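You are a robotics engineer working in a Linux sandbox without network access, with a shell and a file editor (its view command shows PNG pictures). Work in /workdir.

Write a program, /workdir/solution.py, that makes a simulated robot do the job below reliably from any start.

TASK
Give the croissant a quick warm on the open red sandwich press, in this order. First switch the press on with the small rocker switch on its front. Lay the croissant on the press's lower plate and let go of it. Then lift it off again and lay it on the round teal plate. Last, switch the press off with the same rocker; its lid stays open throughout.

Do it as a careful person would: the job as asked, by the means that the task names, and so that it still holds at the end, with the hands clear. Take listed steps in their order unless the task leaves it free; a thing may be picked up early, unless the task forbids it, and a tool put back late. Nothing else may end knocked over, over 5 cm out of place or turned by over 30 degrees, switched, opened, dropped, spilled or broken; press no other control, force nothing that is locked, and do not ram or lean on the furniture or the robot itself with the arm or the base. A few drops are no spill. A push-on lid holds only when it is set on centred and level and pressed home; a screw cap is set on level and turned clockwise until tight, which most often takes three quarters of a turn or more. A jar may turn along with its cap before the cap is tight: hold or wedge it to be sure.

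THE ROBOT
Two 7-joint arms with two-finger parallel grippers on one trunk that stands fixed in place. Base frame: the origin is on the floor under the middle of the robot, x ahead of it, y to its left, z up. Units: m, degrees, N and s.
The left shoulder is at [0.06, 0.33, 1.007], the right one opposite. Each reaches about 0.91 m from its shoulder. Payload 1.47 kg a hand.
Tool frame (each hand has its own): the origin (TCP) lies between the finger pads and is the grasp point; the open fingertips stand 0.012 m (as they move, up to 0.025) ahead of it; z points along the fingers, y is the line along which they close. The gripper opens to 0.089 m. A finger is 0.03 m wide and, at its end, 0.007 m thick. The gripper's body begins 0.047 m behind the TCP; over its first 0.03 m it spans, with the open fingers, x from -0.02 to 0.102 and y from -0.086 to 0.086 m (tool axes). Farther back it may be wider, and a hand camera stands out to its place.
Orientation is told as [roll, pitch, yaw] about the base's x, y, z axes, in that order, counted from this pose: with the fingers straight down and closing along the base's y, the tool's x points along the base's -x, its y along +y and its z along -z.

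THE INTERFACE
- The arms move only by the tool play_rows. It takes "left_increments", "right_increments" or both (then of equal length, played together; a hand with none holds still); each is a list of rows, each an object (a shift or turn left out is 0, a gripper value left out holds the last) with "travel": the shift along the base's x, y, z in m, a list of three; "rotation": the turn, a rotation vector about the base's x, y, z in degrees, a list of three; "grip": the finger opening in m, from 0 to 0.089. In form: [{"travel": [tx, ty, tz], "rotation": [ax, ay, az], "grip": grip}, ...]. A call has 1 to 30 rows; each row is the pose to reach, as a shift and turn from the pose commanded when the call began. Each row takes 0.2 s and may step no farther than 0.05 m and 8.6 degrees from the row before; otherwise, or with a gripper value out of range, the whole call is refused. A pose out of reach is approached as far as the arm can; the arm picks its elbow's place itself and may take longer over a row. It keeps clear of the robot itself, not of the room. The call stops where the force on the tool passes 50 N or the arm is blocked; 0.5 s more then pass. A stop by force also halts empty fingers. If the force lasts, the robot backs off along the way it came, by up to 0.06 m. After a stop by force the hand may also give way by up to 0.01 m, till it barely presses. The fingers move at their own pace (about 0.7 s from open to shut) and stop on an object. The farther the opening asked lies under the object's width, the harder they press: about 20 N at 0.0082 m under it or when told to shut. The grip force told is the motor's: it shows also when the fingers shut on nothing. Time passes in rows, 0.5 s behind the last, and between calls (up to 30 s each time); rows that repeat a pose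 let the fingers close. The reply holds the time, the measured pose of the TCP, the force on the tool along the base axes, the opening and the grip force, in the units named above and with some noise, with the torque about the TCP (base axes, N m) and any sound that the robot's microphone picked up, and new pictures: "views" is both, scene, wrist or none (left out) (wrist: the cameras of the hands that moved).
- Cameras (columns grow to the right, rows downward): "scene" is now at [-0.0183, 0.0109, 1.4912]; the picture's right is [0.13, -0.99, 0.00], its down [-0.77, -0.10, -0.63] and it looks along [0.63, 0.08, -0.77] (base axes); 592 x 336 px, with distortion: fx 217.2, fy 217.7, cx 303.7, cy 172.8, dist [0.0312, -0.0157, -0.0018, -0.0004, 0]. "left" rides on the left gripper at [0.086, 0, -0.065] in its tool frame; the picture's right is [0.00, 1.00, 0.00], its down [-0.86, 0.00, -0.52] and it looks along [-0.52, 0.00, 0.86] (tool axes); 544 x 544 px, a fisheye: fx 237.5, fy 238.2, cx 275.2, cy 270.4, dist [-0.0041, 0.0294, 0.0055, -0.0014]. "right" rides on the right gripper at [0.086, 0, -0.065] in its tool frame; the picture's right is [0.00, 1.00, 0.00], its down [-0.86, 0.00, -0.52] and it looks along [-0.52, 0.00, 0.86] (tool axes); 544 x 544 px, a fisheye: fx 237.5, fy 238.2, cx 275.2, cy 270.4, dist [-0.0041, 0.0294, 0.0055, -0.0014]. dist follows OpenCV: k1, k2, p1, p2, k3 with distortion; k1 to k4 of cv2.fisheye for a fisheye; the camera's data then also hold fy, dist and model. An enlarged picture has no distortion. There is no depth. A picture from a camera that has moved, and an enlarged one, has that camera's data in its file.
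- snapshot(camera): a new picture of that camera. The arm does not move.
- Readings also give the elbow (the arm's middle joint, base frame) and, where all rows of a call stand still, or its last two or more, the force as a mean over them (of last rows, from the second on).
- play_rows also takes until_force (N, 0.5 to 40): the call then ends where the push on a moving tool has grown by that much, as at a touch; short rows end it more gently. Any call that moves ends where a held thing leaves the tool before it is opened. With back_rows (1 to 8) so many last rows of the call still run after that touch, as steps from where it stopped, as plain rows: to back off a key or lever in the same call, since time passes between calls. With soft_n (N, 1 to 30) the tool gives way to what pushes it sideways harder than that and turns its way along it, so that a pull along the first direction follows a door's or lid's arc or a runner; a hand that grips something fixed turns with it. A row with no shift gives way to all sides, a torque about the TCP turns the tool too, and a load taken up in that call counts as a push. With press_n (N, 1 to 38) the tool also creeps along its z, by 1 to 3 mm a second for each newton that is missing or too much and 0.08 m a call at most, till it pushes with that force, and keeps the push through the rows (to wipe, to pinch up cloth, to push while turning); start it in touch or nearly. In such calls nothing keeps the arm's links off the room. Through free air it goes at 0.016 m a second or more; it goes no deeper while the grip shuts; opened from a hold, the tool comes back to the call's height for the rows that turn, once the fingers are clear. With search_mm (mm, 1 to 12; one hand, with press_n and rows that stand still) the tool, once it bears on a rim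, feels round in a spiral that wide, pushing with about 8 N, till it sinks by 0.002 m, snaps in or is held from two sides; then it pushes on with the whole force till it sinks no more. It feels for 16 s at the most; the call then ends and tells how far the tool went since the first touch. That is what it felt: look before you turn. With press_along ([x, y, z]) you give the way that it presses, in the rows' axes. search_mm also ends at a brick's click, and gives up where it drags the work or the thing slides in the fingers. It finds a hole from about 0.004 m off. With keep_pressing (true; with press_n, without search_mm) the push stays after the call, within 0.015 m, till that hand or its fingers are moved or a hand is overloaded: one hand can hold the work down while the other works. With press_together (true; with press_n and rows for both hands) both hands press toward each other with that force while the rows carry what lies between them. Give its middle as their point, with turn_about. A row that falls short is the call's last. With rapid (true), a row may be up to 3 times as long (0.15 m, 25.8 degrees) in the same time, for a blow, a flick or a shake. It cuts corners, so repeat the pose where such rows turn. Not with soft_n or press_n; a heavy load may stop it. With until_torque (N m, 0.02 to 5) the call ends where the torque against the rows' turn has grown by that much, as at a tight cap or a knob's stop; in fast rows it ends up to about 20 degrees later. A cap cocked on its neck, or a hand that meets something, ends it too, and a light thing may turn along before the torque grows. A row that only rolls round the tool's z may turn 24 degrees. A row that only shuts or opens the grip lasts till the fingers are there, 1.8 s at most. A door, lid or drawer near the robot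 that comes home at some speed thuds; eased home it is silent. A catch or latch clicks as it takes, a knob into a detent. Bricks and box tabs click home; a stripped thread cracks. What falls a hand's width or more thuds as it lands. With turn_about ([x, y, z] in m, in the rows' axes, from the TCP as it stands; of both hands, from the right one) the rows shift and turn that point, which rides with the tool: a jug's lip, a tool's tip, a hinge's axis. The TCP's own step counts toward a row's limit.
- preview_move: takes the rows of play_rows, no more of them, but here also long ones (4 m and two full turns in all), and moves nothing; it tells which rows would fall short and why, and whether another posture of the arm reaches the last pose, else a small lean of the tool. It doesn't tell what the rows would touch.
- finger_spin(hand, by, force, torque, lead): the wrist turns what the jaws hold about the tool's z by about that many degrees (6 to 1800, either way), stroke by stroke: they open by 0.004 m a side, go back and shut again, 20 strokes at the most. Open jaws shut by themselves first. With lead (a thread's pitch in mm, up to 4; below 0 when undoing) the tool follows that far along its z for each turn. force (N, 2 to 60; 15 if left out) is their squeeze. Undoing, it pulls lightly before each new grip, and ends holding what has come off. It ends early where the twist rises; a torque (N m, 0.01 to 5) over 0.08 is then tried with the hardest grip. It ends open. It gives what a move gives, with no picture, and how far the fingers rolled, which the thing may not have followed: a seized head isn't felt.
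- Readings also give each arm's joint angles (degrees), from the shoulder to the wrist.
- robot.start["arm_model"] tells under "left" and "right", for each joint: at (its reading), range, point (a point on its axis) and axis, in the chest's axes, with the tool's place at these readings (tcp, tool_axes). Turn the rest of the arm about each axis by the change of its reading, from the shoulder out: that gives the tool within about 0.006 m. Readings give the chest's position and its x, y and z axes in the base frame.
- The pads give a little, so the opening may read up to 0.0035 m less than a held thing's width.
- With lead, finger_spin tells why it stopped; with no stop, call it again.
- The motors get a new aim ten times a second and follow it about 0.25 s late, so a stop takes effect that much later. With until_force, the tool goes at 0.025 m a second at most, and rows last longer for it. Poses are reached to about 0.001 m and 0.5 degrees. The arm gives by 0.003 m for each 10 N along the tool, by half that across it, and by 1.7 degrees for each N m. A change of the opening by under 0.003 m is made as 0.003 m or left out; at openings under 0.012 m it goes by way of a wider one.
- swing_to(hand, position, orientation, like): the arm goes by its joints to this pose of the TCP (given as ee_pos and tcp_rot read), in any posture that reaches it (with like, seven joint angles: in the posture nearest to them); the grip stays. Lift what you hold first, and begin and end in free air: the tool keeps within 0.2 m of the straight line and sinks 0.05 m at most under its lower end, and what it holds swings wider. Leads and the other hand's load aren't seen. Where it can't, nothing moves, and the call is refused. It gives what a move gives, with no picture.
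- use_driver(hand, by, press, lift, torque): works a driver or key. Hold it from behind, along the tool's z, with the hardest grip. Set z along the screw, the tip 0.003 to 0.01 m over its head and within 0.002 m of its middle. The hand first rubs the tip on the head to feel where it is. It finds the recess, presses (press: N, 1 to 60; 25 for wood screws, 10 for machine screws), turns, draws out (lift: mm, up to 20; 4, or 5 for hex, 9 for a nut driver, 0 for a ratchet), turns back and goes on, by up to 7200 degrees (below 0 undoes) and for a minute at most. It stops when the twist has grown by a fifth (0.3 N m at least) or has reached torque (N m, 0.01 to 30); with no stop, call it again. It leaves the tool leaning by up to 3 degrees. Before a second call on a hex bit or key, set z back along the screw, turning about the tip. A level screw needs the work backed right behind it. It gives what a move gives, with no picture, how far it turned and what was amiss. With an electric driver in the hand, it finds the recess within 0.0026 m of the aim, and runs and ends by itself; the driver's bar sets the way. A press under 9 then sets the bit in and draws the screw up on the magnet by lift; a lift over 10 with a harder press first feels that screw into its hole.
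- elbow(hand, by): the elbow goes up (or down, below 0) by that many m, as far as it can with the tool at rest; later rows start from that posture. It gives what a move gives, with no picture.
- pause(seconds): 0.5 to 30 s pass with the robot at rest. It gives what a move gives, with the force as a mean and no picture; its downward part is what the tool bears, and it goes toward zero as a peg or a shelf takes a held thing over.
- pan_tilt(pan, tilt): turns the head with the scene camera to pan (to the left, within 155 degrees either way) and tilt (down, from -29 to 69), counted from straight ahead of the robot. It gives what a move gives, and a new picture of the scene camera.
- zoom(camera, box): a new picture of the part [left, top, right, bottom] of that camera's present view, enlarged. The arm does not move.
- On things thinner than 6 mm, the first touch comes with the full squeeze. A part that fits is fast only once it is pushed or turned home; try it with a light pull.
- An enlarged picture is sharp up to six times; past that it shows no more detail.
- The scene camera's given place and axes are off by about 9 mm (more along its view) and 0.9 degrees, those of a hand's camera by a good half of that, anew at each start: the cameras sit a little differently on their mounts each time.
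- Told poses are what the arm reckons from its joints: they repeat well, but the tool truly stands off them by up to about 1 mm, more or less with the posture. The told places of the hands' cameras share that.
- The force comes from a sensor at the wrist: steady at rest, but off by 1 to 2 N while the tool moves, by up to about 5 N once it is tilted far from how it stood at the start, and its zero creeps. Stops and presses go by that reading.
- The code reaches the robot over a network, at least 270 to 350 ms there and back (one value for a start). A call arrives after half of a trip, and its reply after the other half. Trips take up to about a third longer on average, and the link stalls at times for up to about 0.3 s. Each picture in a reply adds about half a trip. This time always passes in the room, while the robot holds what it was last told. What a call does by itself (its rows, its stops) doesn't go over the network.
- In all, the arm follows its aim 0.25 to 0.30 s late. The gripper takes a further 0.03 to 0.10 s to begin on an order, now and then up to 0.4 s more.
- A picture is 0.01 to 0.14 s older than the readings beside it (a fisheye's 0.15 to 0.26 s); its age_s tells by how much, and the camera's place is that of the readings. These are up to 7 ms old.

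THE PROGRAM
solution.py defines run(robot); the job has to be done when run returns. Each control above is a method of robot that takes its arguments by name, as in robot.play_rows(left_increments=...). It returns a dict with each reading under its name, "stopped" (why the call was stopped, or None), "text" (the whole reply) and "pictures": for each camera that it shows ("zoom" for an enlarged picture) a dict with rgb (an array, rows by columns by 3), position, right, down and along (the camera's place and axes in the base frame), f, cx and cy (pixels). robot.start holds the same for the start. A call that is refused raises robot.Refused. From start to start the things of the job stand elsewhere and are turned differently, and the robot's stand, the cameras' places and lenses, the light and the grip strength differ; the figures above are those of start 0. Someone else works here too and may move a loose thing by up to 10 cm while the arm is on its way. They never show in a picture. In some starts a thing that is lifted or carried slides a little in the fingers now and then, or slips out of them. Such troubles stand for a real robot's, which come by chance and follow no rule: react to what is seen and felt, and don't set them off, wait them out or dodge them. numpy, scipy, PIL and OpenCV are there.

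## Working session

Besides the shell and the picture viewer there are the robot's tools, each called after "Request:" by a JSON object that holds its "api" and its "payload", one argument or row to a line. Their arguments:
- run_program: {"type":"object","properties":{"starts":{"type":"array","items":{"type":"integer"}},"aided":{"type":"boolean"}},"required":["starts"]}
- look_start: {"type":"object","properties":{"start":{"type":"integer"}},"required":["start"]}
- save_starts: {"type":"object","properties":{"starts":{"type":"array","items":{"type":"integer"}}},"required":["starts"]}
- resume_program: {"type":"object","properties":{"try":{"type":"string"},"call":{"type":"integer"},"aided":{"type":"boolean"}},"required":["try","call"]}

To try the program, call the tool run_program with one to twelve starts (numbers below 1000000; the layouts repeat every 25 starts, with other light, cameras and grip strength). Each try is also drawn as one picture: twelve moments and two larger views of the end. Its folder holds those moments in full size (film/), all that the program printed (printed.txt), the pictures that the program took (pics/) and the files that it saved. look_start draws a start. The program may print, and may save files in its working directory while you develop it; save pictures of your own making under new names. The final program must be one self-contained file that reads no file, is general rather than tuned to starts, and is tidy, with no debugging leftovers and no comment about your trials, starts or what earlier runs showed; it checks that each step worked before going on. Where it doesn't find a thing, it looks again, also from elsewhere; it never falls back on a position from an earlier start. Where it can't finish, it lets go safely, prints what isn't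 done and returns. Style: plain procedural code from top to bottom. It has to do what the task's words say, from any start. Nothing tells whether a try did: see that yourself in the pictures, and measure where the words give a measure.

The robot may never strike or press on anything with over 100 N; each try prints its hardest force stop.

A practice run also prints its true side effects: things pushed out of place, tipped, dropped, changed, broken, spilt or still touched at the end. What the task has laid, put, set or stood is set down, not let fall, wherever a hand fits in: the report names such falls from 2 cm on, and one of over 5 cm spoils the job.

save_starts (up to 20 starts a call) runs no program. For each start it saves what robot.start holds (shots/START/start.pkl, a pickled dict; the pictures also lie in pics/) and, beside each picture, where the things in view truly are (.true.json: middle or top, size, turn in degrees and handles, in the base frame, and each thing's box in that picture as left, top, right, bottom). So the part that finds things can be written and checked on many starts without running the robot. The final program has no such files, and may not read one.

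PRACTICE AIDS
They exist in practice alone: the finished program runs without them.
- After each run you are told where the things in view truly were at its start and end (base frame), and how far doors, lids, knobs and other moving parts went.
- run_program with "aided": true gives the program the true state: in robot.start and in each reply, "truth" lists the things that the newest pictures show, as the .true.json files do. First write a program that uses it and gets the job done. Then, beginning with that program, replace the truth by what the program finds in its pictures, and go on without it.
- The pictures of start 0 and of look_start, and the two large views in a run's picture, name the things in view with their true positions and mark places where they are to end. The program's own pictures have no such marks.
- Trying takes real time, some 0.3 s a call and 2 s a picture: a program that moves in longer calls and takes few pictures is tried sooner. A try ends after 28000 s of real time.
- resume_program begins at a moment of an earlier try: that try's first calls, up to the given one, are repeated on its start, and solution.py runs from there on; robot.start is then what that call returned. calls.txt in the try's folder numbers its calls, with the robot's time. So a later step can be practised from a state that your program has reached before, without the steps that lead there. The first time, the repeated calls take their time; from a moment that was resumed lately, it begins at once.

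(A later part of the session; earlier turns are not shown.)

```bash
cd /workdir/dev && ls && wc -l p*.py && cat p1_head.py && cat p3_plan.py
```

```text
bak1
bak2
build.sh
d_wrap.py
e1.py
e2.py
e3.py
e4.py
hl.sh
hs.sh
lg.sh
lib0.py
mont.py
outl.pkl
p1_head.py
p2_see.py
p3_plan.py
p4_move.py
p5_job.py
summ.py
t_cal.py
t_collect.py
t_cr.py
t_err.py
t_fit.py
t_gap.py
t_lamp.py
t_map.py
t_map2.py
t_model.py
t_nb.py
t_plan.py
t_refit.py
t_route.py
t_track.py
t_view.py
x1.py
x2.py
x3.py
x4.py
x5.py
x6.py
   14 p1_head.py
  360 p2_see.py
  247 p3_plan.py
  222 p4_move.py
  273 p5_job.py
 1116 total
"""Warm the croissant on the open sandwich press and lay it on the teal plate.

Lengths are in metres and angles in degrees. A pose is a pair (position, axes) in the base frame.
The press's own frame has its origin under the middle of the lower plate, u towards the hinge,
v to the left and the height z of the base frame.
"""
import itertools

import cv2
import numpy as np
from scipy.ndimage import map_coordinates
from scipy.optimize import least_squares
from scipy.spatial.transform import Rotation, Slerp



# ---------------------------------------------------------------- planning

SHOULDER = np.array([0.06, 0.33, 1.007])
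WRIST_BEHIND_TCP = 0.247
WRIST_ASIDE = 0.076
LONGEST_ARM = 0.643
SHORTEST_ARM = 0.26
OPEN = 0.089
HOVER = 0.065
SOFT_HOLD = 0.056
SLACK_GRIP = 2.0
CARRY_HEIGHT = 0.025
LEADING_EDGE = np.array([0.015, 0.0, 0.025])
LOWEST_EDGE = np.array([-0.015, 0.0, 0.025])


def hand_balls(opening):
    """The gripper as balls (x, y, z, radius) in its tool frame."""
    half = opening / 2
    tip = 0.025 - 0.013 * (opening / OPEN) ** 4
    side = np.array([[0.0115, half + 0.0035, tip - 0.0035, 0.0035], [-0.0115, half + 0.0035, tip - 0.0035, 0.0035],
                     [0.008, half + 0.007, tip - 0.018, 0.007], [-0.008, half + 0.007, tip - 0.018, 0.007],
                     [0, half + 0.008, tip - 0.042, 0.014], [0, 0.027 + 0.82 * half, tip - 0.06, 0.014],
                     [0, 0.046 + 0.64 * half, tip - 0.077, 0.012],
                     [0.012, 0.04, -0.058, 0.014], [-0.01, 0.04, -0.058, 0.014], [-0.01, 0.014, -0.058, 0.014],
                     [0, 0.02, -0.095, 0.034], [0, 0.014, -0.135, 0.037]])
    middle = np.array([[-0.043, 0, -0.092, 0.018], [-0.043, 0, -0.108, 0.018], [0.094, 0, -0.082, 0.023],
                       [0.06, 0, -0.11, 0.012], [0, 0, -0.175, 0.05], [0, 0, -0.25, 0.047]])
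    return np.vstack([side, side * [1, -1, 1, 1], middle])


def croissant_balls(frame):
    """The croissant as balls in the coordinates that its frame is given in."""
    middles = to_base(frame, CHAIN[::2] * [1, 0, 0])
    return np.column_stack([middles, np.full(len(middles), CROISSANT_HALF_HEIGHT)])


def obstacles(world):
    """What stands on the worktop, as boxes (lowest corner, highest corner) in the press's frame."""
    boxes = [([PRESS_FRONT - 0.004, -PRESS_SIDE - 0.003, 0], [0.2, PRESS_SIDE + 0.003, GRILL_TOP]),
             ([0.1, -0.16, 0], [0.3, 0.16, WORKTOP + 0.4]),
             ([0.21, -2, 0], [1, 2, 2])]
    for front, side in world['neighbours']:
        low, high = sorted([side - 0.002 * np.sign(side), 2 * np.sign(side)])
        boxes += [([front - 0.008, low, 0], [1, high, WORKTOP + 0.3]),
                  ([front - 0.06, low, WORKTOP + 0.2], [1, high, WORKTOP + 0.28])]
    if world['plate'] is not None:
        u, v, _ = to_frame(world['press'], world['plate'])
        boxes.append(([u - 0.09, v - 0.09, 0], [u + 0.09, v + 0.09, (PLATE_WELL + PLATE_RIM) / 2]))
    return np.array(boxes, float)


def room_for(world, hand, positions, axes, balls, avoid=None):
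    """For each tool pose: the reach left over, the gap over things below and the gap to things beside it."""
    shoulder = SHOULDER * [1, HANDS[hand], 1]
    along = axes[:, :, 2]
    flange = positions - WRIST_BEHIND_TCP * along
    inward = shoulder - flange
    inward -= along * (inward * along).sum(axis=1, keepdims=True)
    inward /= np.linalg.norm(inward, axis=1, keepdims=True)
    stretch = np.linalg.norm(flange + WRIST_ASIDE * inward - shoulder, axis=1)
    facing = heading_of((axes[:, :, 0] + along).T) - heading_of((positions - shoulder).T)
    reach = np.where((stretch > SHORTEST_ARM) & (np.abs(wrap(facing)) < 105), LONGEST_ARM - stretch, -1)

    usable = reach > 0
    wrists = np.stack([flange + WRIST_ASIDE * (np.cos(a) * inward + np.sin(a) * np.cross(along, inward))
                       for a in (-1, 0, 1)], axis=1)[usable]
    forearms = [wrists + part * (shoulder - wrists) for part in (0, 0.13, 0.26)]
    centres = np.concatenate([positions[usable, None] + balls[:, :3] @ axes[usable].transpose(0, 2, 1), *forearms], axis=1)
    radii = np.concatenate([balls[:, 3], np.full(9, 0.05)])
    below, beside = np.full(len(reach), -1.0), np.full(len(reach), -1.0)
    low, near = centres[:, :, 2] - WORKTOP, np.ones(centres.shape[:2])
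    u, v, z = to_frame(world['press'], centres).astype(np.float32).transpose(2, 0, 1)
    for lowest, highest in obstacles(world):
        gap = np.sqrt(sum(np.maximum(np.maximum(lowest[i] - c, c - highest[i]), 0) ** 2 for i, c in enumerate((u, v, z))))
        if highest[2] <= GRILL_TOP:
            low = np.minimum(low, gap)
        else:
            near = np.minimum(near, gap)
    if avoid is not None:
        for ball in croissant_balls(avoid):
            near = np.minimum(near, np.linalg.norm(centres - ball[:3], axis=2) - ball[3] - 0.005)
    below[usable], beside[usable] = (low - radii).min(axis=1), (near - radii).min(axis=1)
    return reach, below, beside, wrap(facing)


def pose_cost(world, hand, positions, axes, balls, avoid=None):
    """Low for tool poses with reach and room to spare, infinite for impossible ones."""
    reach, below, beside, facing = room_for(world, hand, positions, axes, balls, avoid)
    cost = (1.5 * np.maximum(1 - reach / 0.04, 0) ** 2 + 2 * np.maximum(1 - beside / 0.03, 0) ** 2
            + np.maximum(1 - below / 0.007, 0) ** 2 + 0.5 * (facing / 90) ** 2)
    return np.where((reach > 0) & (below > 0.001) & (beside > 0), cost, np.inf)


def all_grasps():
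    """Ways to hold the croissant across its middle: tool poses in its frame, the way out, the opening and a cost."""
    end, pitch, roll, skew = grid([0, 180], [0, 15, 25, 35, 42, 49, 55], [-27, -20, -10, 0, 10, 20, 27], [-20, -10, 0, 10, 20]).T
    axes = turn('ZXY', np.column_stack([end + skew, roll, -pitch])) @ np.diag([1.0, -1.0, -1.0])
    depth = 0.007 + 0.007 * np.minimum((pitch / 55) ** 4 + np.abs(roll) / 27, 1)
    out = turn('ZXY', np.column_stack([end + skew, roll, -0.4 * pitch]))[:, :, 2]
    return {'position': 0.002 * axes[:, :, 0] - depth[:, None] * axes[:, :, 2], 'axes': axes, 'out': out,
            'hold': SOFT_HOLD + 0.002 * (skew / 20) ** 2,
            'cost': 1.5 * (roll / 27) ** 2 + 2.5 * (skew / 20) ** 2 + 0.5 * (pitch / 55) ** 6}


GRASPS = all_grasps()


def grasp_costs(world, hand, frames, chosen=slice(None)):
    """The cost of each chosen grasp (columns) on a croissant in each of the frames (rows)."""
    middles, turns = np.array([frame[0] for frame in frames]), np.array([frame[1] for frame in frames])
    positions = (middles[:, None] + GRASPS['position'][chosen] @ turns.transpose(0, 2, 1)).reshape(-1, 3)
    axes = (turns[:, None] @ GRASPS['axes'][chosen]).reshape(-1, 3, 3)
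    out = (GRASPS['out'][chosen] @ turns.transpose(0, 2, 1)).reshape(-1, 3)
    closed = hand_balls(0.062)
    cost = pose_cost(world, hand, positions, axes, np.vstack([hand_balls(OPEN), closed[closed[:, 2] > 0.012]]))
    usable = np.isfinite(cost)
    cost[usable] += 0.3 * pose_cost(world, hand, (positions + HOVER * out)[usable], axes[usable], hand_balls(OPEN))
    return cost.reshape(len(frames), -1)


def lying_frames(spots):
    """Croissant frames at each spot, turned every way."""
    return [(spot + CROISSANT_HALF_HEIGHT * UP, turn('z', heading)) for spot in spots for heading in range(0, 360, 10)]


def plate_goals(world):
    frames = lying_frames([world['plate']])
    return frames, np.zeros(len(frames))


def grill_goals(world):
    """Places on the lower plate, each with the cost of being off its middle and of going on to the teal plate."""
    frames = lying_frames(to_base(world['press'], grid([-0.04, -0.025, -0.005], np.linspace(-0.06, 0.06, 5), [GRILL_TOP])))
    ends = np.array([to_frame(world['press'], to_base(frame, [[-0.068, 0, 0], [0.068, 0, 0]])) for frame in frames])
    frames = [frame for frame, pair in zip(frames, ends) if (np.abs(pair[:, :2]) < GRILL_HALF).all()]
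    offsets = np.array([to_frame(world['press'], frame[0])[:2] for frame in frames])
    return frames, 0.3 * ((offsets / [0.04, 0.06]) ** 2).sum(axis=1) + onward_costs(world, frames, plate_goals(world))


def stopovers(world, goals):
    """Places to put the croissant down in between, each with the cost of going on to one of the goals."""
    if support_height(world, world['croissant'][0]) == GRILL_TOP:
        spots = to_base(world['press'], grid([-0.035], [-0.03, 0.0, 0.04], [GRILL_TOP]))
    else:
        spots = to_base(world['press'], grid([-0.24], [-0.28, 0.0, 0.08], [WORKTOP]))
    frames = lying_frames([spot for spot in spots if np.linalg.norm(spot - world['plate']) > PLATE_RADIUS + 0.075])
    return frames, onward_costs(world, frames, goals)


def onward_costs(world, frames, goals):
    """For a croissant in each of the frames, the cost of the best way to move it to one of the goals."""
    plain = np.nonzero(GRASPS['cost'] < 1.3)[0]
    costs = []
    for hand in HANDS:
        placing = (grasp_costs(world, hand, goals[0], plain) + goals[1][:, None]).min(axis=0)
        usable = np.isfinite(placing)
        if usable.any():
            costs.append((grasp_costs(world, hand, frames, plain[usable]) + (placing + GRASPS['cost'][plain])[usable]).min(axis=1))
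    return np.min(costs, axis=0) if costs else np.full(len(frames), np.inf)


def setback_costs(world, hand, croissant):
    """For each grasp, a cost for being like those that have failed on the croissant where it lies."""
    costs = np.zeros(len(GRASPS['cost']))
    for position, axes in world['setbacks'][hand]:
        if np.linalg.norm(position - croissant[0]) < 0.04:
            unlike = np.degrees(Rotation.from_matrix(croissant[1] @ GRASPS['axes'] @ axes.T).magnitude())
            costs += 1.5 * np.exp(-(unlike / 15) ** 2)
    return costs


def transfer_options(world, croissant, goals):
    """(cost, hand, grasp, goal frame) for moving the croissant to one of the goals, the best first."""
    frames = [frame for frame, cost in zip(*goals) if np.isfinite(cost)]
    options = []
    for hand in HANDS:
        taking = grasp_costs(world, hand, [croissant])[0] + GRASPS['cost'] + setback_costs(world, hand, croissant)
        usable = np.array([grasp for grasp in np.argsort(taking)[:80] if np.isfinite(taking[grasp])])
        if len(usable) == 0 or not frames:
            continue
        swivel = np.abs(wrap(np.array([heading_of(frame[1][:, 0]) for frame in frames]) - heading_of(croissant[1][:, 0])))
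        total = grasp_costs(world, hand, frames, usable) + taking[usable]
        total += (goals[1][np.isfinite(goals[1])] + 0.2 * (swivel / 90) ** 2 + 3 * (swivel > 150))[:, None]
        options += [(costs.min(), hand, grasp, frames[costs.argmin()]) for grasp, costs in zip(usable, total.T)]
    return sorted((option for option in options if np.isfinite(option[0])), key=lambda option: option[0])


def between(start, end, parts):
    """Tool axes these parts of the way from start to end."""
    swivel = Rotation.from_matrix(end @ start.T).as_rotvec()
    return Rotation.from_rotvec(np.outer(parts, swivel)).as_matrix() @ start


def find_route(world, hand, start, end, balls, avoid=None, low=False):
    """Tool poses from start to end that keep clear of everything, by way of one corner if need be, or None.

    Narrow gaps are allowed only near an end that has them too.
    """
    end_positions, end_axes = map(np.array, zip(start, end))
    _, end_below, end_beside, _ = room_for(world, hand, end_positions, end_axes, balls, avoid)
    lifts = np.arange(0, 0.161, 0.01 if low else 0.02)
    corners = [((start[0] + end[0]) / 2 + world['press'][1] @ [u, v, 0], part) for u, v, part in
               sorted(grid([0, 0.05, -0.05, -0.1, -0.16, -0.23], [0, -0.08, 0.08, -0.16, 0.16], [0.5, 0, 1]).tolist(),
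                      key=lambda way: np.hypot(way[0], way[1]) + 0.1 * abs(way[2] - 0.5))]
    parts = np.linspace(0, 1, 25)
    for corner, part in corners:
        positions = np.column_stack([np.interp(parts, [0, 0.5, 1], column) for column in zip(start[0], corner, end[0])])
        widening = 0.2 * np.linalg.norm(positions[:, None] - end_positions, axis=2) - 0.001
        need_below = np.clip((end_below + widening).min(axis=1), 0.01, 0.02)
        need_beside = np.minimum((np.maximum(end_beside, -0.01) + widening).min(axis=1), 0.025)
        if low:
            positions[:, 2] = min(start[0][2], end[0][2])
        axes = between(start[1], end[1], np.interp(parts, [0, 0.5, 1], [0, part, 1]))
        lifted = (positions[:, None] + np.outer(lifts, UP)).reshape(-1, 3)
        room = room_for(world, hand, lifted, np.repeat(axes, len(lifts), axis=0), balls, avoid)
        reach, below, beside, _ = (measure.reshape(len(parts), -1) for measure in room)
        free = (reach > 0) & (below > need_below[:, None]) & (beside > need_beside[:, None])
        needed = np.pad(free.argmax(axis=1), 1, 'edge')
        chosen = np.maximum(needed[1:-1], np.maximum(needed[:-2], needed[2:]))
        if free[np.arange(len(parts)), chosen].all():
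            positions[:, 2] += lifts[chosen]
            return [*zip(positions, axes), end]
    return None


def grasp_pose(frame, grasp, out=0.0):
    """The tool's pose for a grasp on a croissant in this frame, or that far out from it."""
    return to_base(frame, GRASPS['position'][grasp] + out * GRASPS['out'][grasp]), frame[1] @ GRASPS['axes'][grasp]


def pushing_pose(world, tilt, edge, spot):
    """The pose of a shut hand that has this edge of its fingertips at a spot of the press's frame."""
    axes = world['press'][1] @ tool_axes(0, tilt)
    return to_base(world['press'], spot) - axes @ edge, axes


def choose_pusher(world, edge, spot):
    """The best (hand, tilt) for lowering this edge of the shut fingertips to a spot of the press's frame, or None."""
    options = []
    for hand, tilt in itertools.product(HANDS, range(15, 51, 5)):
        poses = [pushing_pose(world, tilt, edge, spot + rise * UP) for rise in (0, 0.03, HOVER)]
        costs = pose_cost(world, hand, *map(np.array, zip(*poses)), hand_balls(0), world['croissant'])
        options.append((costs.max() + 0.02 * abs(tilt - 25), hand, tilt))
    return min(options)[1:] if np.isfinite(min(options)[0]) else None
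```

```bash
cd /workdir/dev && cat p4_move.py && cat p5_job.py
```

```text
# ---------------------------------------------------------------- moving

FREE_STEP = 0.025
CARRY_STEP = 0.015
GENTLE_STEP = 0.0015
ROWS_A_CALL = 28
TOLD_ZERO_AXES = np.diag([-1.0, 1.0, -1.0])


def order(world, control, **arguments):
    """Uses one of the robot's controls and keeps the readings of its reply. A refusal counts as a stop."""
    robot = world['robot']
    try:
        reply = getattr(robot, control)(**arguments)
    except robot.Refused as refusal:
        return {'stopped': str(refusal), 'text': ''}
    world['readings'] = {**world['readings'], **reply}
    return reply


def pose_of(world, hand):
    readings = world['readings']
    return np.array(readings[f'{hand}_ee_pos']), turn('xyz', readings[f'{hand}_tcp_rot']) @ TOLD_ZERO_AXES


def shifted(pose, offset):
    return pose[0] + offset, pose[1]


def degrees_between(first, second):
    return np.degrees(Rotation.from_matrix(first[1] @ second[1].T).magnitude())


def is_near(first, second, distance, degrees):
    return np.linalg.norm(first[0] - second[0]) < distance and degrees_between(first, second) < degrees


def rows_for(world, hand, poses):
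    position, axes = pose_of(world, hand)
    rows = [{'travel': (pose[0] - position).tolist(),
             'rotation': Rotation.from_matrix(pose[1] @ axes.T).as_rotvec(degrees=True).tolist()} for pose in poses]
    return {f'{hand}_increments': rows}


def in_steps(poses, step):
    """Poses along a route, at most this far apart and turned by at most 2 degrees plus 2 for each centimetre."""
    positions = np.array([pose[0] for pose in poses])
    turns = Rotation.from_matrix([pose[1] for pose in poses])
    swivels = np.degrees((turns[1:] * turns[:-1].inv()).magnitude())
    rows = np.maximum(np.linalg.norm(np.diff(positions, axis=0), axis=1) / step, swivels / (2 + 200 * step))
    times = np.concatenate([[0], np.cumsum(rows + 1e-6)])
    ticks = np.linspace(0, times[-1], int(np.ceil(times[-1])) + 1)[1:]
    return list(zip(np.column_stack([np.interp(ticks, times, column) for column in positions.T]),
                    Slerp(times, turns)(ticks).as_matrix()))


def follow(world, hand, poses, step=FREE_STEP, **guard):
    """Moves a hand through the poses. True if it got to the last one without a stop."""
    steps = in_steps([pose_of(world, hand), *poses], step)
    for first in range(0, len(steps), ROWS_A_CALL):
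        part = steps[first:first + ROWS_A_CALL]
        reply = order(world, 'play_rows', **rows_for(world, hand, part), **guard)
        if reply['stopped'] or not is_near(pose_of(world, hand), part[-1], 0.006, 1.5):
            return False
    return True


def would_reach(world, hand, poses):
    reply = order(world, 'preview_move', **rows_for(world, hand, poses))
    return not reply['stopped'] and 'would fall short' not in reply['text']


def set_fingers(world, hand, opening):
    if abs(world['readings'][f'{hand}_gripper_width'] - opening) > 0.002:
        order(world, 'play_rows', **{f'{hand}_increments': [{'grip': float(opening)}]})


def free_route(world, hand, pose):
    """A route for the empty hand that leaves the croissant alone, or None."""
    balls = hand_balls(world['readings'][f'{hand}_gripper_width'])
    return find_route(world, hand, pose_of(world, hand), pose, balls, world['croissant'])


def go_to(world, hand, pose):
    route = free_route(world, hand, pose)
    return route is not None and would_reach(world, hand, route) and follow(world, hand, route)


def park(world, hand):
    """Takes a hand back beside the trunk, from where its camera overlooks the worktop."""
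    side = HANDS[hand]
    parked = np.array([0.38, 0.42 * side, 1.22]), tool_axes(-5 * side, 45)
    if is_near(pose_of(world, hand), parked, 0.02, 5):
        return
    if world['press'] is not None and not go_to(world, hand, parked):
        position, axes = pose_of(world, hand)
        back = position - 0.05 * axes[:, 2] + 0.04 * UP
        follow(world, hand, [(back, axes), (back + [-0.1, 0, 0.1], axes)], until_force=10)
    orientation = Rotation.from_matrix(parked[1] @ TOLD_ZERO_AXES).as_euler('xyz', degrees=True)
    order(world, 'swing_to', hand=hand, position=parked[0].tolist(), orientation=orientation.tolist(),
          like=[-20 * side, -35, 0, 125, 0, 55, 0])


def other(hand):
    return 'left' if hand == 'right' else 'right'


def make_way_for(world, hand):
    park(world, other(hand))


# ---------------------------------------------------------------- looking around

def look(world, camera):
    """A new picture, with a hand camera's place corrected as far as it has been measured."""
    pic = with_colours(order(world, 'snapshot', camera=camera)['pictures'][camera])
    if camera in HANDS:
        pic['position'] = pic['position'] + pose_of(world, camera)[1] @ world['camera_shift'][camera]
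    return pic


def note_plate(world, plate):
    if plate:
        world['plate'] = plate['middle']
    return plate is not None


def note_croissant(world, croissant):
    """Keeps a newly found frame of the croissant, with its ends told apart as before."""
    if croissant:
        middle, axes = croissant['frame']
        flipped = world['croissant'] is not None and axes[:, 0] @ world['croissant'][1][:, 0] < 0
        world['croissant'] = middle, axes * [-1, -1, 1] if flipped else axes
    return croissant is not None


def note_loose_things(world, pic):
    """Takes the places of the teal plate and the croissant from a picture. True if it shows the croissant."""
    note_plate(world, find_plate(pic))
    return note_croissant(world, find_croissant(world, pic))


def survey(world):
    """Looks for the things that aren't known, from the parked hands and with the head turned further and further."""
    for hand in ('left', 'right', 'left'):
        park(world, hand)
    pics = [look(world, hand) for hand in HANDS]
    for pan, tilt in ((0, 42), (35, 42), (-35, 42), (0, 28), (70, 42), (-70, 42)):
        pics.append(with_colours(order(world, 'pan_tilt', pan=pan, tilt=tilt)['pictures']['scene']))
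        if world['press'] is None:
            world['views'] = [(pic, press['frame']) for pic in pics for press in [find_press(pic)] if press]
            if not world['views']:
                continue
            world['press'] = min(world['views'], key=lambda view: np.linalg.norm(view[1][0] - view[0]['position']))[1]
        if world['plate'] is None:
            note_plate(world, best_found(pics, find_plate))
        if world['croissant'] is None:
            note_croissant(world, best_found(pics, lambda pic: find_croissant(world, pic)))
        if world['plate'] is not None and world['croissant'] is not None:
            return True
    return False


def best_found(pics, finder):
    return max(filter(None, map(finder, pics)), key=lambda thing: thing['fit'], default=None)


def note_neighbours(world):
    """Keeps the hands out of the appliances beside the press, and out of the space beyond the teal plate."""
    v = to_frame(world['press'], world['plate'])[1]
    seen = [find_neighbour(world['views'], side) for side in (-1, 1)]
    world['neighbours'] = [*filter(None, seen), (PRESS_FRONT - 0.03, v + np.sign(v) * (PLATE_RADIUS + 0.02))]


def inspect_press(world, hand, v):
    """Looks at the press's front from close by, and measures where the hand's camera sits. Gives the picture, or None."""
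    make_way_for(world, hand)
    set_fingers(world, hand, OPEN)
    if not go_to(world, hand, (to_base(world['press'], [-0.24, v, WORKTOP + 0.14]), world['press'][1] @ tool_axes(0, 40))):
        return None
    pic, pose = look(world, hand), pose_of(world, hand)
    measured = camera_shift(pic, pose)
    if measured['fit'] > 0.5:
        world['camera_shift'][hand] = world['camera_shift'][hand] + measured['shift']
        pic['position'] = pic['position'] + pose[1] @ measured['shift']
    press = find_press(pic)
    if press is None:
        return None
    world['press'] = press['frame']
    rocker = find_rocker(pic, world['press'])
    if rocker is not None:
        world['rocker'] = rocker
    note_loose_things(world, pic)
    return pic


def get_bearings(world):
    """Finds the things of the job from afar, then the press's exact place and its rocker from close by."""
    if not survey(world):
        return False
    note_neighbours(world)
    for viewpoints in ((('left', 0.12), ('right', -0.09)), (('left', -0.07), ('right', 0.07))):
        for hand, v in viewpoints:
            pic = inspect_press(world, hand, v)
            if pic:
                world['views'].append((pic, world['press']))
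        if world['rocker'] is not None:
            note_neighbours(world)
            return True
    return False


def find_again(world, hand):
    """Looks for the croissant with this hand's camera, and if that fails with all cameras."""
    if note_loose_things(world, look(world, hand)):
        return True
    make_way_for(world, hand)
    park(world, hand)
    world['croissant'] = None
    return survey(world)


# ---------------------------------------------------------------- moving the croissant

def carrying_route(world, hand, grasp, start, goal):
    """A low route for the hand with the croissant in it, from a pose to just over a goal frame, or None."""
    pose = GRASPS['position'][grasp], GRASPS['axes'][grasp]
    balls = np.vstack([hand_balls(0.06), croissant_balls((to_frame(pose, np.zeros(3)), pose[1].T))])
    return find_route(world, hand, start, shifted(grasp_pose(goal, grasp), CARRY_HEIGHT * UP), balls, low=True)


def choose_transfer(world, goals):
    """The best (hand, grasp, goal frame) that the arm can carry out from where it is, or None."""
    for _, hand, grasp, goal in transfer_options(world, world['croissant'], goals)[:25]:
        make_way_for(world, hand)
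        set_fingers(world, hand, OPEN)
        taking = grasp_pose(world['croissant'], grasp)
        approach = free_route(world, hand, grasp_pose(world['croissant'], grasp, HOVER))
        carry = carrying_route(world, hand, grasp, shifted(taking, CARRY_HEIGHT * UP), goal)
        leaving = [grasp_pose(goal, grasp), grasp_pose(goal, grasp, HOVER)]
        if approach and carry and would_reach(world, hand, [*approach[1::2], taking, *carry[1::2], *leaving]):
            return hand, grasp, goal
    return None


def choose_goal(world, hand, grasp, goals):
    """The best goal frame that the hand can carry the croissant to as it holds it now, or None."""
    swivels = [degrees_between(grasp_pose(frame, grasp), pose_of(world, hand)) for frame in goals[0]]
    costs = grasp_costs(world, hand, goals[0], [grasp])[:, 0] + goals[1] + 0.2 * (np.array(swivels) / 90) ** 2
    for index in np.argsort(costs)[:min(6, np.isfinite(costs).sum())]:
        route = carrying_route(world, hand, grasp, pose_of(world, hand), goals[0][index])
        if route and would_reach(world, hand, [*route, grasp_pose(goals[0][index], grasp)]):
            return goals[0][index]
    return None


def reach_round(world, hand, grasp):
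    """Lowers the open fingers round the croissant by stages, and after each checks that it still lies in between."""
    planned = world['croissant']
    if not note_loose_things(world, look(world, hand)) or not is_near(world['croissant'], planned, 0.03, 20):
        return False
    for out, step in ((0.04, 0.003), (0.02, GENTLE_STEP), (0.0, GENTLE_STEP)):
        expected = world['croissant']
        if not is_near(expected, planned, 0.003, 3) and np.isinf(grasp_costs(world, hand, [expected], [grasp])[0, 0]):
            return False
        if not follow(world, hand, [grasp_pose(expected, grasp, out)], step, until_force=2.5):
            return False
        seen = note_croissant(world, track_croissant(look(world, hand), expected))
        if not seen or not is_near(world['croissant'], expected, 0.012, 15):
            return False
    return True


def is_holding(world, hand):
    """Soft food springs back against the fingers for as long as it is between them."""
    return world['readings'][f'{hand}_gripper_force'] > 1


def settled_grip(world, hand):
    """The grip force once the fingers have come to rest."""
    for _ in range(5):
        width = world['readings'][f'{hand}_gripper_width']
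        stopped = order(world, 'pause', seconds=0.5)['stopped']
        if not stopped and abs(world['readings'][f'{hand}_gripper_width'] - width) < 0.001:
            break
    return world['readings'][f'{hand}_gripper_force']


def squeeze(world, hand, grasp):
    """Closes the fingers to a soft hold, and a little more while that is slack. False if nothing is between them."""
    for tighter in (0, 0.003, 0.006):
        set_fingers(world, hand, GRASPS['hold'][grasp] - tighter)
        if settled_grip(world, hand) > SLACK_GRIP:
            break
    return is_holding(world, hand)


def take_hold(world, hand, grasp):
    """Goes to the croissant and takes it in the fingers. If that fails, the open hand withdraws."""
    if not go_to(world, hand, grasp_pose(world['croissant'], grasp, HOVER)):
        return False
    hovering = pose_of(world, hand)
    if reach_round(world, hand, grasp) and squeeze(world, hand, grasp):
        return True
    set_fingers(world, hand, OPEN)
    follow(world, hand, [hovering], 0.008)
    return False


def lift(world, hand):
    """Raises the croissant off what it lies on. True if it is still in the fingers."""
    raised = shifted(pose_of(world, hand), CARRY_HEIGHT * UP)
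    for _ in range(3):
        if follow(world, hand, [raised], 0.005) or not is_holding(world, hand):
            break
    return is_holding(world, hand)


def carry_to(world, hand, grasp, goal, goals_of):
    """Carries the croissant to just over its goal, and on to a new goal if the teal plate is no longer where it was."""
    for _ in range(4):
        route = carrying_route(world, hand, grasp, pose_of(world, hand), goal)
        arrived = route is not None and follow(world, hand, route, CARRY_STEP)
        if not is_holding(world, hand):
            return
        if np.linalg.norm((goal[0] - world['plate'])[:2]) < PLATE_RADIUS:
            for camera in (hand, other(hand), 'scene'):
                if note_plate(world, find_plate(look(world, camera))):
                    break
            arrived = arrived and np.linalg.norm((goal[0] - world['plate'])[:2]) < 0.01
        if arrived:
            return
        goals = goals_of(world)
        goal = choose_goal(world, hand, grasp, goals) or choose_goal(world, hand, grasp, stopovers(world, goals))
        if goal is None:
            return


def set_down(world, hand, grasp):
    """Lowers the croissant straight down till the surface takes its weight. False if it has left the fingers."""
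    pose = pose_of(world, hand)
    middle = pose[0] - pose[1] @ GRASPS['axes'][grasp].T @ GRASPS['position'][grasp]
    end = shifted(pose, (support_height(world, middle) + CROISSANT_HALF_HEIGHT - 0.002 - middle[2]) * UP)
    for force in (1.8, 3):
        if is_holding(world, hand) and pose_of(world, hand)[0][2] > end[0][2] + 0.008:
            follow(world, hand, [end], GENTLE_STEP, until_force=force)
    return is_holding(world, hand)


def let_go(world, hand, grasp):
    """Opens the fingers and draws them out along the way that this grasp comes in."""
    set_fingers(world, hand, OPEN)
    pose = pose_of(world, hand)
    follow(world, hand, [shifted(pose, HOVER * pose[1] @ GRASPS['axes'][grasp].T @ GRASPS['out'][grasp])], 0.008)


def push_clear(world):
    """Pushes a croissant that lies too close to the press for a grasp away from it. False if it lies elsewhere."""
    middle = to_frame(world['press'], world['croissant'][0])
    offset = middle - np.clip(middle, [PRESS_FRONT, -PRESS_SIDE, 0], [1, PRESS_SIDE, 2])
    distance = np.linalg.norm(offset)
    if not 0.01 < distance < 0.065:
        return False
    away = offset / distance
    gap = middle - min(distance + 0.002, 0.04) * away
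    pusher = choose_pusher(world, LOWEST_EDGE, gap + 0.045 * UP)
    if pusher is None:
        return False
    hand, tilt = pusher
    make_way_for(world, hand)
    set_fingers(world, hand, 0)
    if go_to(world, hand, pushing_pose(world, tilt, LOWEST_EDGE, gap + HOVER * UP)):
        follow(world, hand, [pushing_pose(world, tilt, LOWEST_EDGE, gap)], GENTLE_STEP, until_force=2)
        push = world['press'][1] @ away * (0.075 - distance) + 0.001 * UP
        follow(world, hand, [shifted(pose_of(world, hand), push)], GENTLE_STEP, until_force=4)
        follow(world, hand, [shifted(pose_of(world, hand), HOVER * UP)], 0.008)
    set_fingers(world, hand, OPEN)
    find_again(world, hand)
    return True


def transfer(world, goals_of):
    """One go at moving the croissant to the best of some goals, or else to a place from where that can be done.

    True if the fingers set it down and it was then found again.
    """
    goals = goals_of(world)
    choice = choose_transfer(world, goals) or choose_transfer(world, stopovers(world, goals))
    if choice is None:
        if not push_clear(world):
            world['croissant'] = None
            survey(world)
        return False
    hand, grasp, goal = choice
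    taking = grasp_pose(world['croissant'], grasp)
    laid = False
    if take_hold(world, hand, grasp):
        if lift(world, hand):
            carry_to(world, hand, grasp, goal, goals_of)
        laid = set_down(world, hand, grasp)
        let_go(world, hand, grasp)
    else:
        world['setbacks'][hand].append(taking)
    return find_again(world, hand) and laid


def on_grill(world):
    u, v, _ = to_frame(world['press'], world['croissant'][0])
    return abs(u) < GRILL_HALF[0] - 0.04 and abs(v) < GRILL_HALF[1] - 0.05 and lies_flat(world, world['croissant'])


def on_plate(world):
    return np.linalg.norm((world['croissant'][0] - world['plate'])[:2]) < 0.025


def lay_croissant(world, goals_of, is_there):
    """Moves the croissant till it is seen to lie at its goal, set down there by the fingers."""
    for _ in range(10):
        if world['croissant'] is None:
            break
        if transfer(world, goals_of) and is_there(world):
            return True
    return False


# ---------------------------------------------------------------- the rocker switch

def push_rocker(world, hand, tilt, spot, force):
    """Lowers the shut fingertips to a spot in front of the rocker, pushes till the force has grown, and withdraws."""
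    before = pushing_pose(world, tilt, LEADING_EDGE, spot)
    above = shifted(before, HOVER * UP)
    set_fingers(world, hand, 0)
    if not go_to(world, hand, above):
        return
    if follow(world, hand, [before], 0.002, until_force=2.5):
        depths = [*np.arange(0.001, 0.0245, 0.001), 0.02, 0.016]
        poses = [shifted(before, depth * world['press'][1][:, 0]) for depth in depths]
        order(world, 'play_rows', **rows_for(world, hand, poses), until_force=force, back_rows=2)
        follow(world, hand, [before], 0.005)
    follow(world, hand, [above], 0.01)


def switch_press(world, on):
    """Pushes the rocker's lower half for on or its upper half for off, firmer each time, till the pilot lamp agrees."""
    height = ROCKER_MIDDLE + (-ROCKER_LEVER if on else ROCKER_LEVER)
    for force, aside in ((12, 0), (16, 0), (16, 0.003), (16, -0.003), (25, 0), (38, 0)):
        spot = np.array([ROCKER_FACE - 0.008, world['rocker'] + aside, height])
        pusher = choose_pusher(world, LEADING_EDGE, spot)
        if pusher is None:
            if world['croissant'] is None:
                return False
            transfer(world, lambda now: stopovers(now, grill_goals(now)))
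            continue
        hand, tilt = pusher
        if inspect_press(world, hand, world['rocker'] + 0.02) and choose_pusher(world, LEADING_EDGE, spot):
            spot[1] = world['rocker'] + aside
            push_rocker(world, hand, tilt, spot, force)
        pic = inspect_press(world, hand, world['rocker'] + 0.02)
        if pic and (lamp_glow(pic, world['press'], world['rocker']) > LAMP_LIT) == on:
            return True
    return False


# ---------------------------------------------------------------- the job

def warm_and_serve(world):
    """The steps between switching on and switching off. Gives those that aren't done."""
    if not lay_croissant(world, grill_goals, on_grill):
        return ['warming the croissant on the press', 'laying it on the teal plate']
    order(world, 'pause', seconds=WARMING_SECONDS)
    if not lay_croissant(world, plate_goals, on_plate):
        return ['laying the croissant on the teal plate']
    return []


def run(robot):
    world = {'robot': robot, 'readings': robot.start, 'camera_shift': {hand: np.zeros(3) for hand in HANDS},
             'press': None, 'rocker': None, 'plate': None, 'croissant': None, 'neighbours': [], 'views': [],
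             'setbacks': {hand: [] for hand in HANDS}}
    if not get_bearings(world):
        not_done = ['any step, as the press, its rocker, the croissant or the teal plate was not found']
    elif not switch_press(world, on=True):
        not_done = ['switching the press on, and all later steps']
    else:
        not_done = warm_and_serve(world)
        if not switch_press(world, on=False):
            not_done.append('switching the press off')
    for hand in HANDS:
        park(world, hand)
    if not_done:
        print('Not done: ' + '; '.join(not_done) + '.')
    else:
        print('The croissant was warmed and lies on the teal plate; the press is off.')
```

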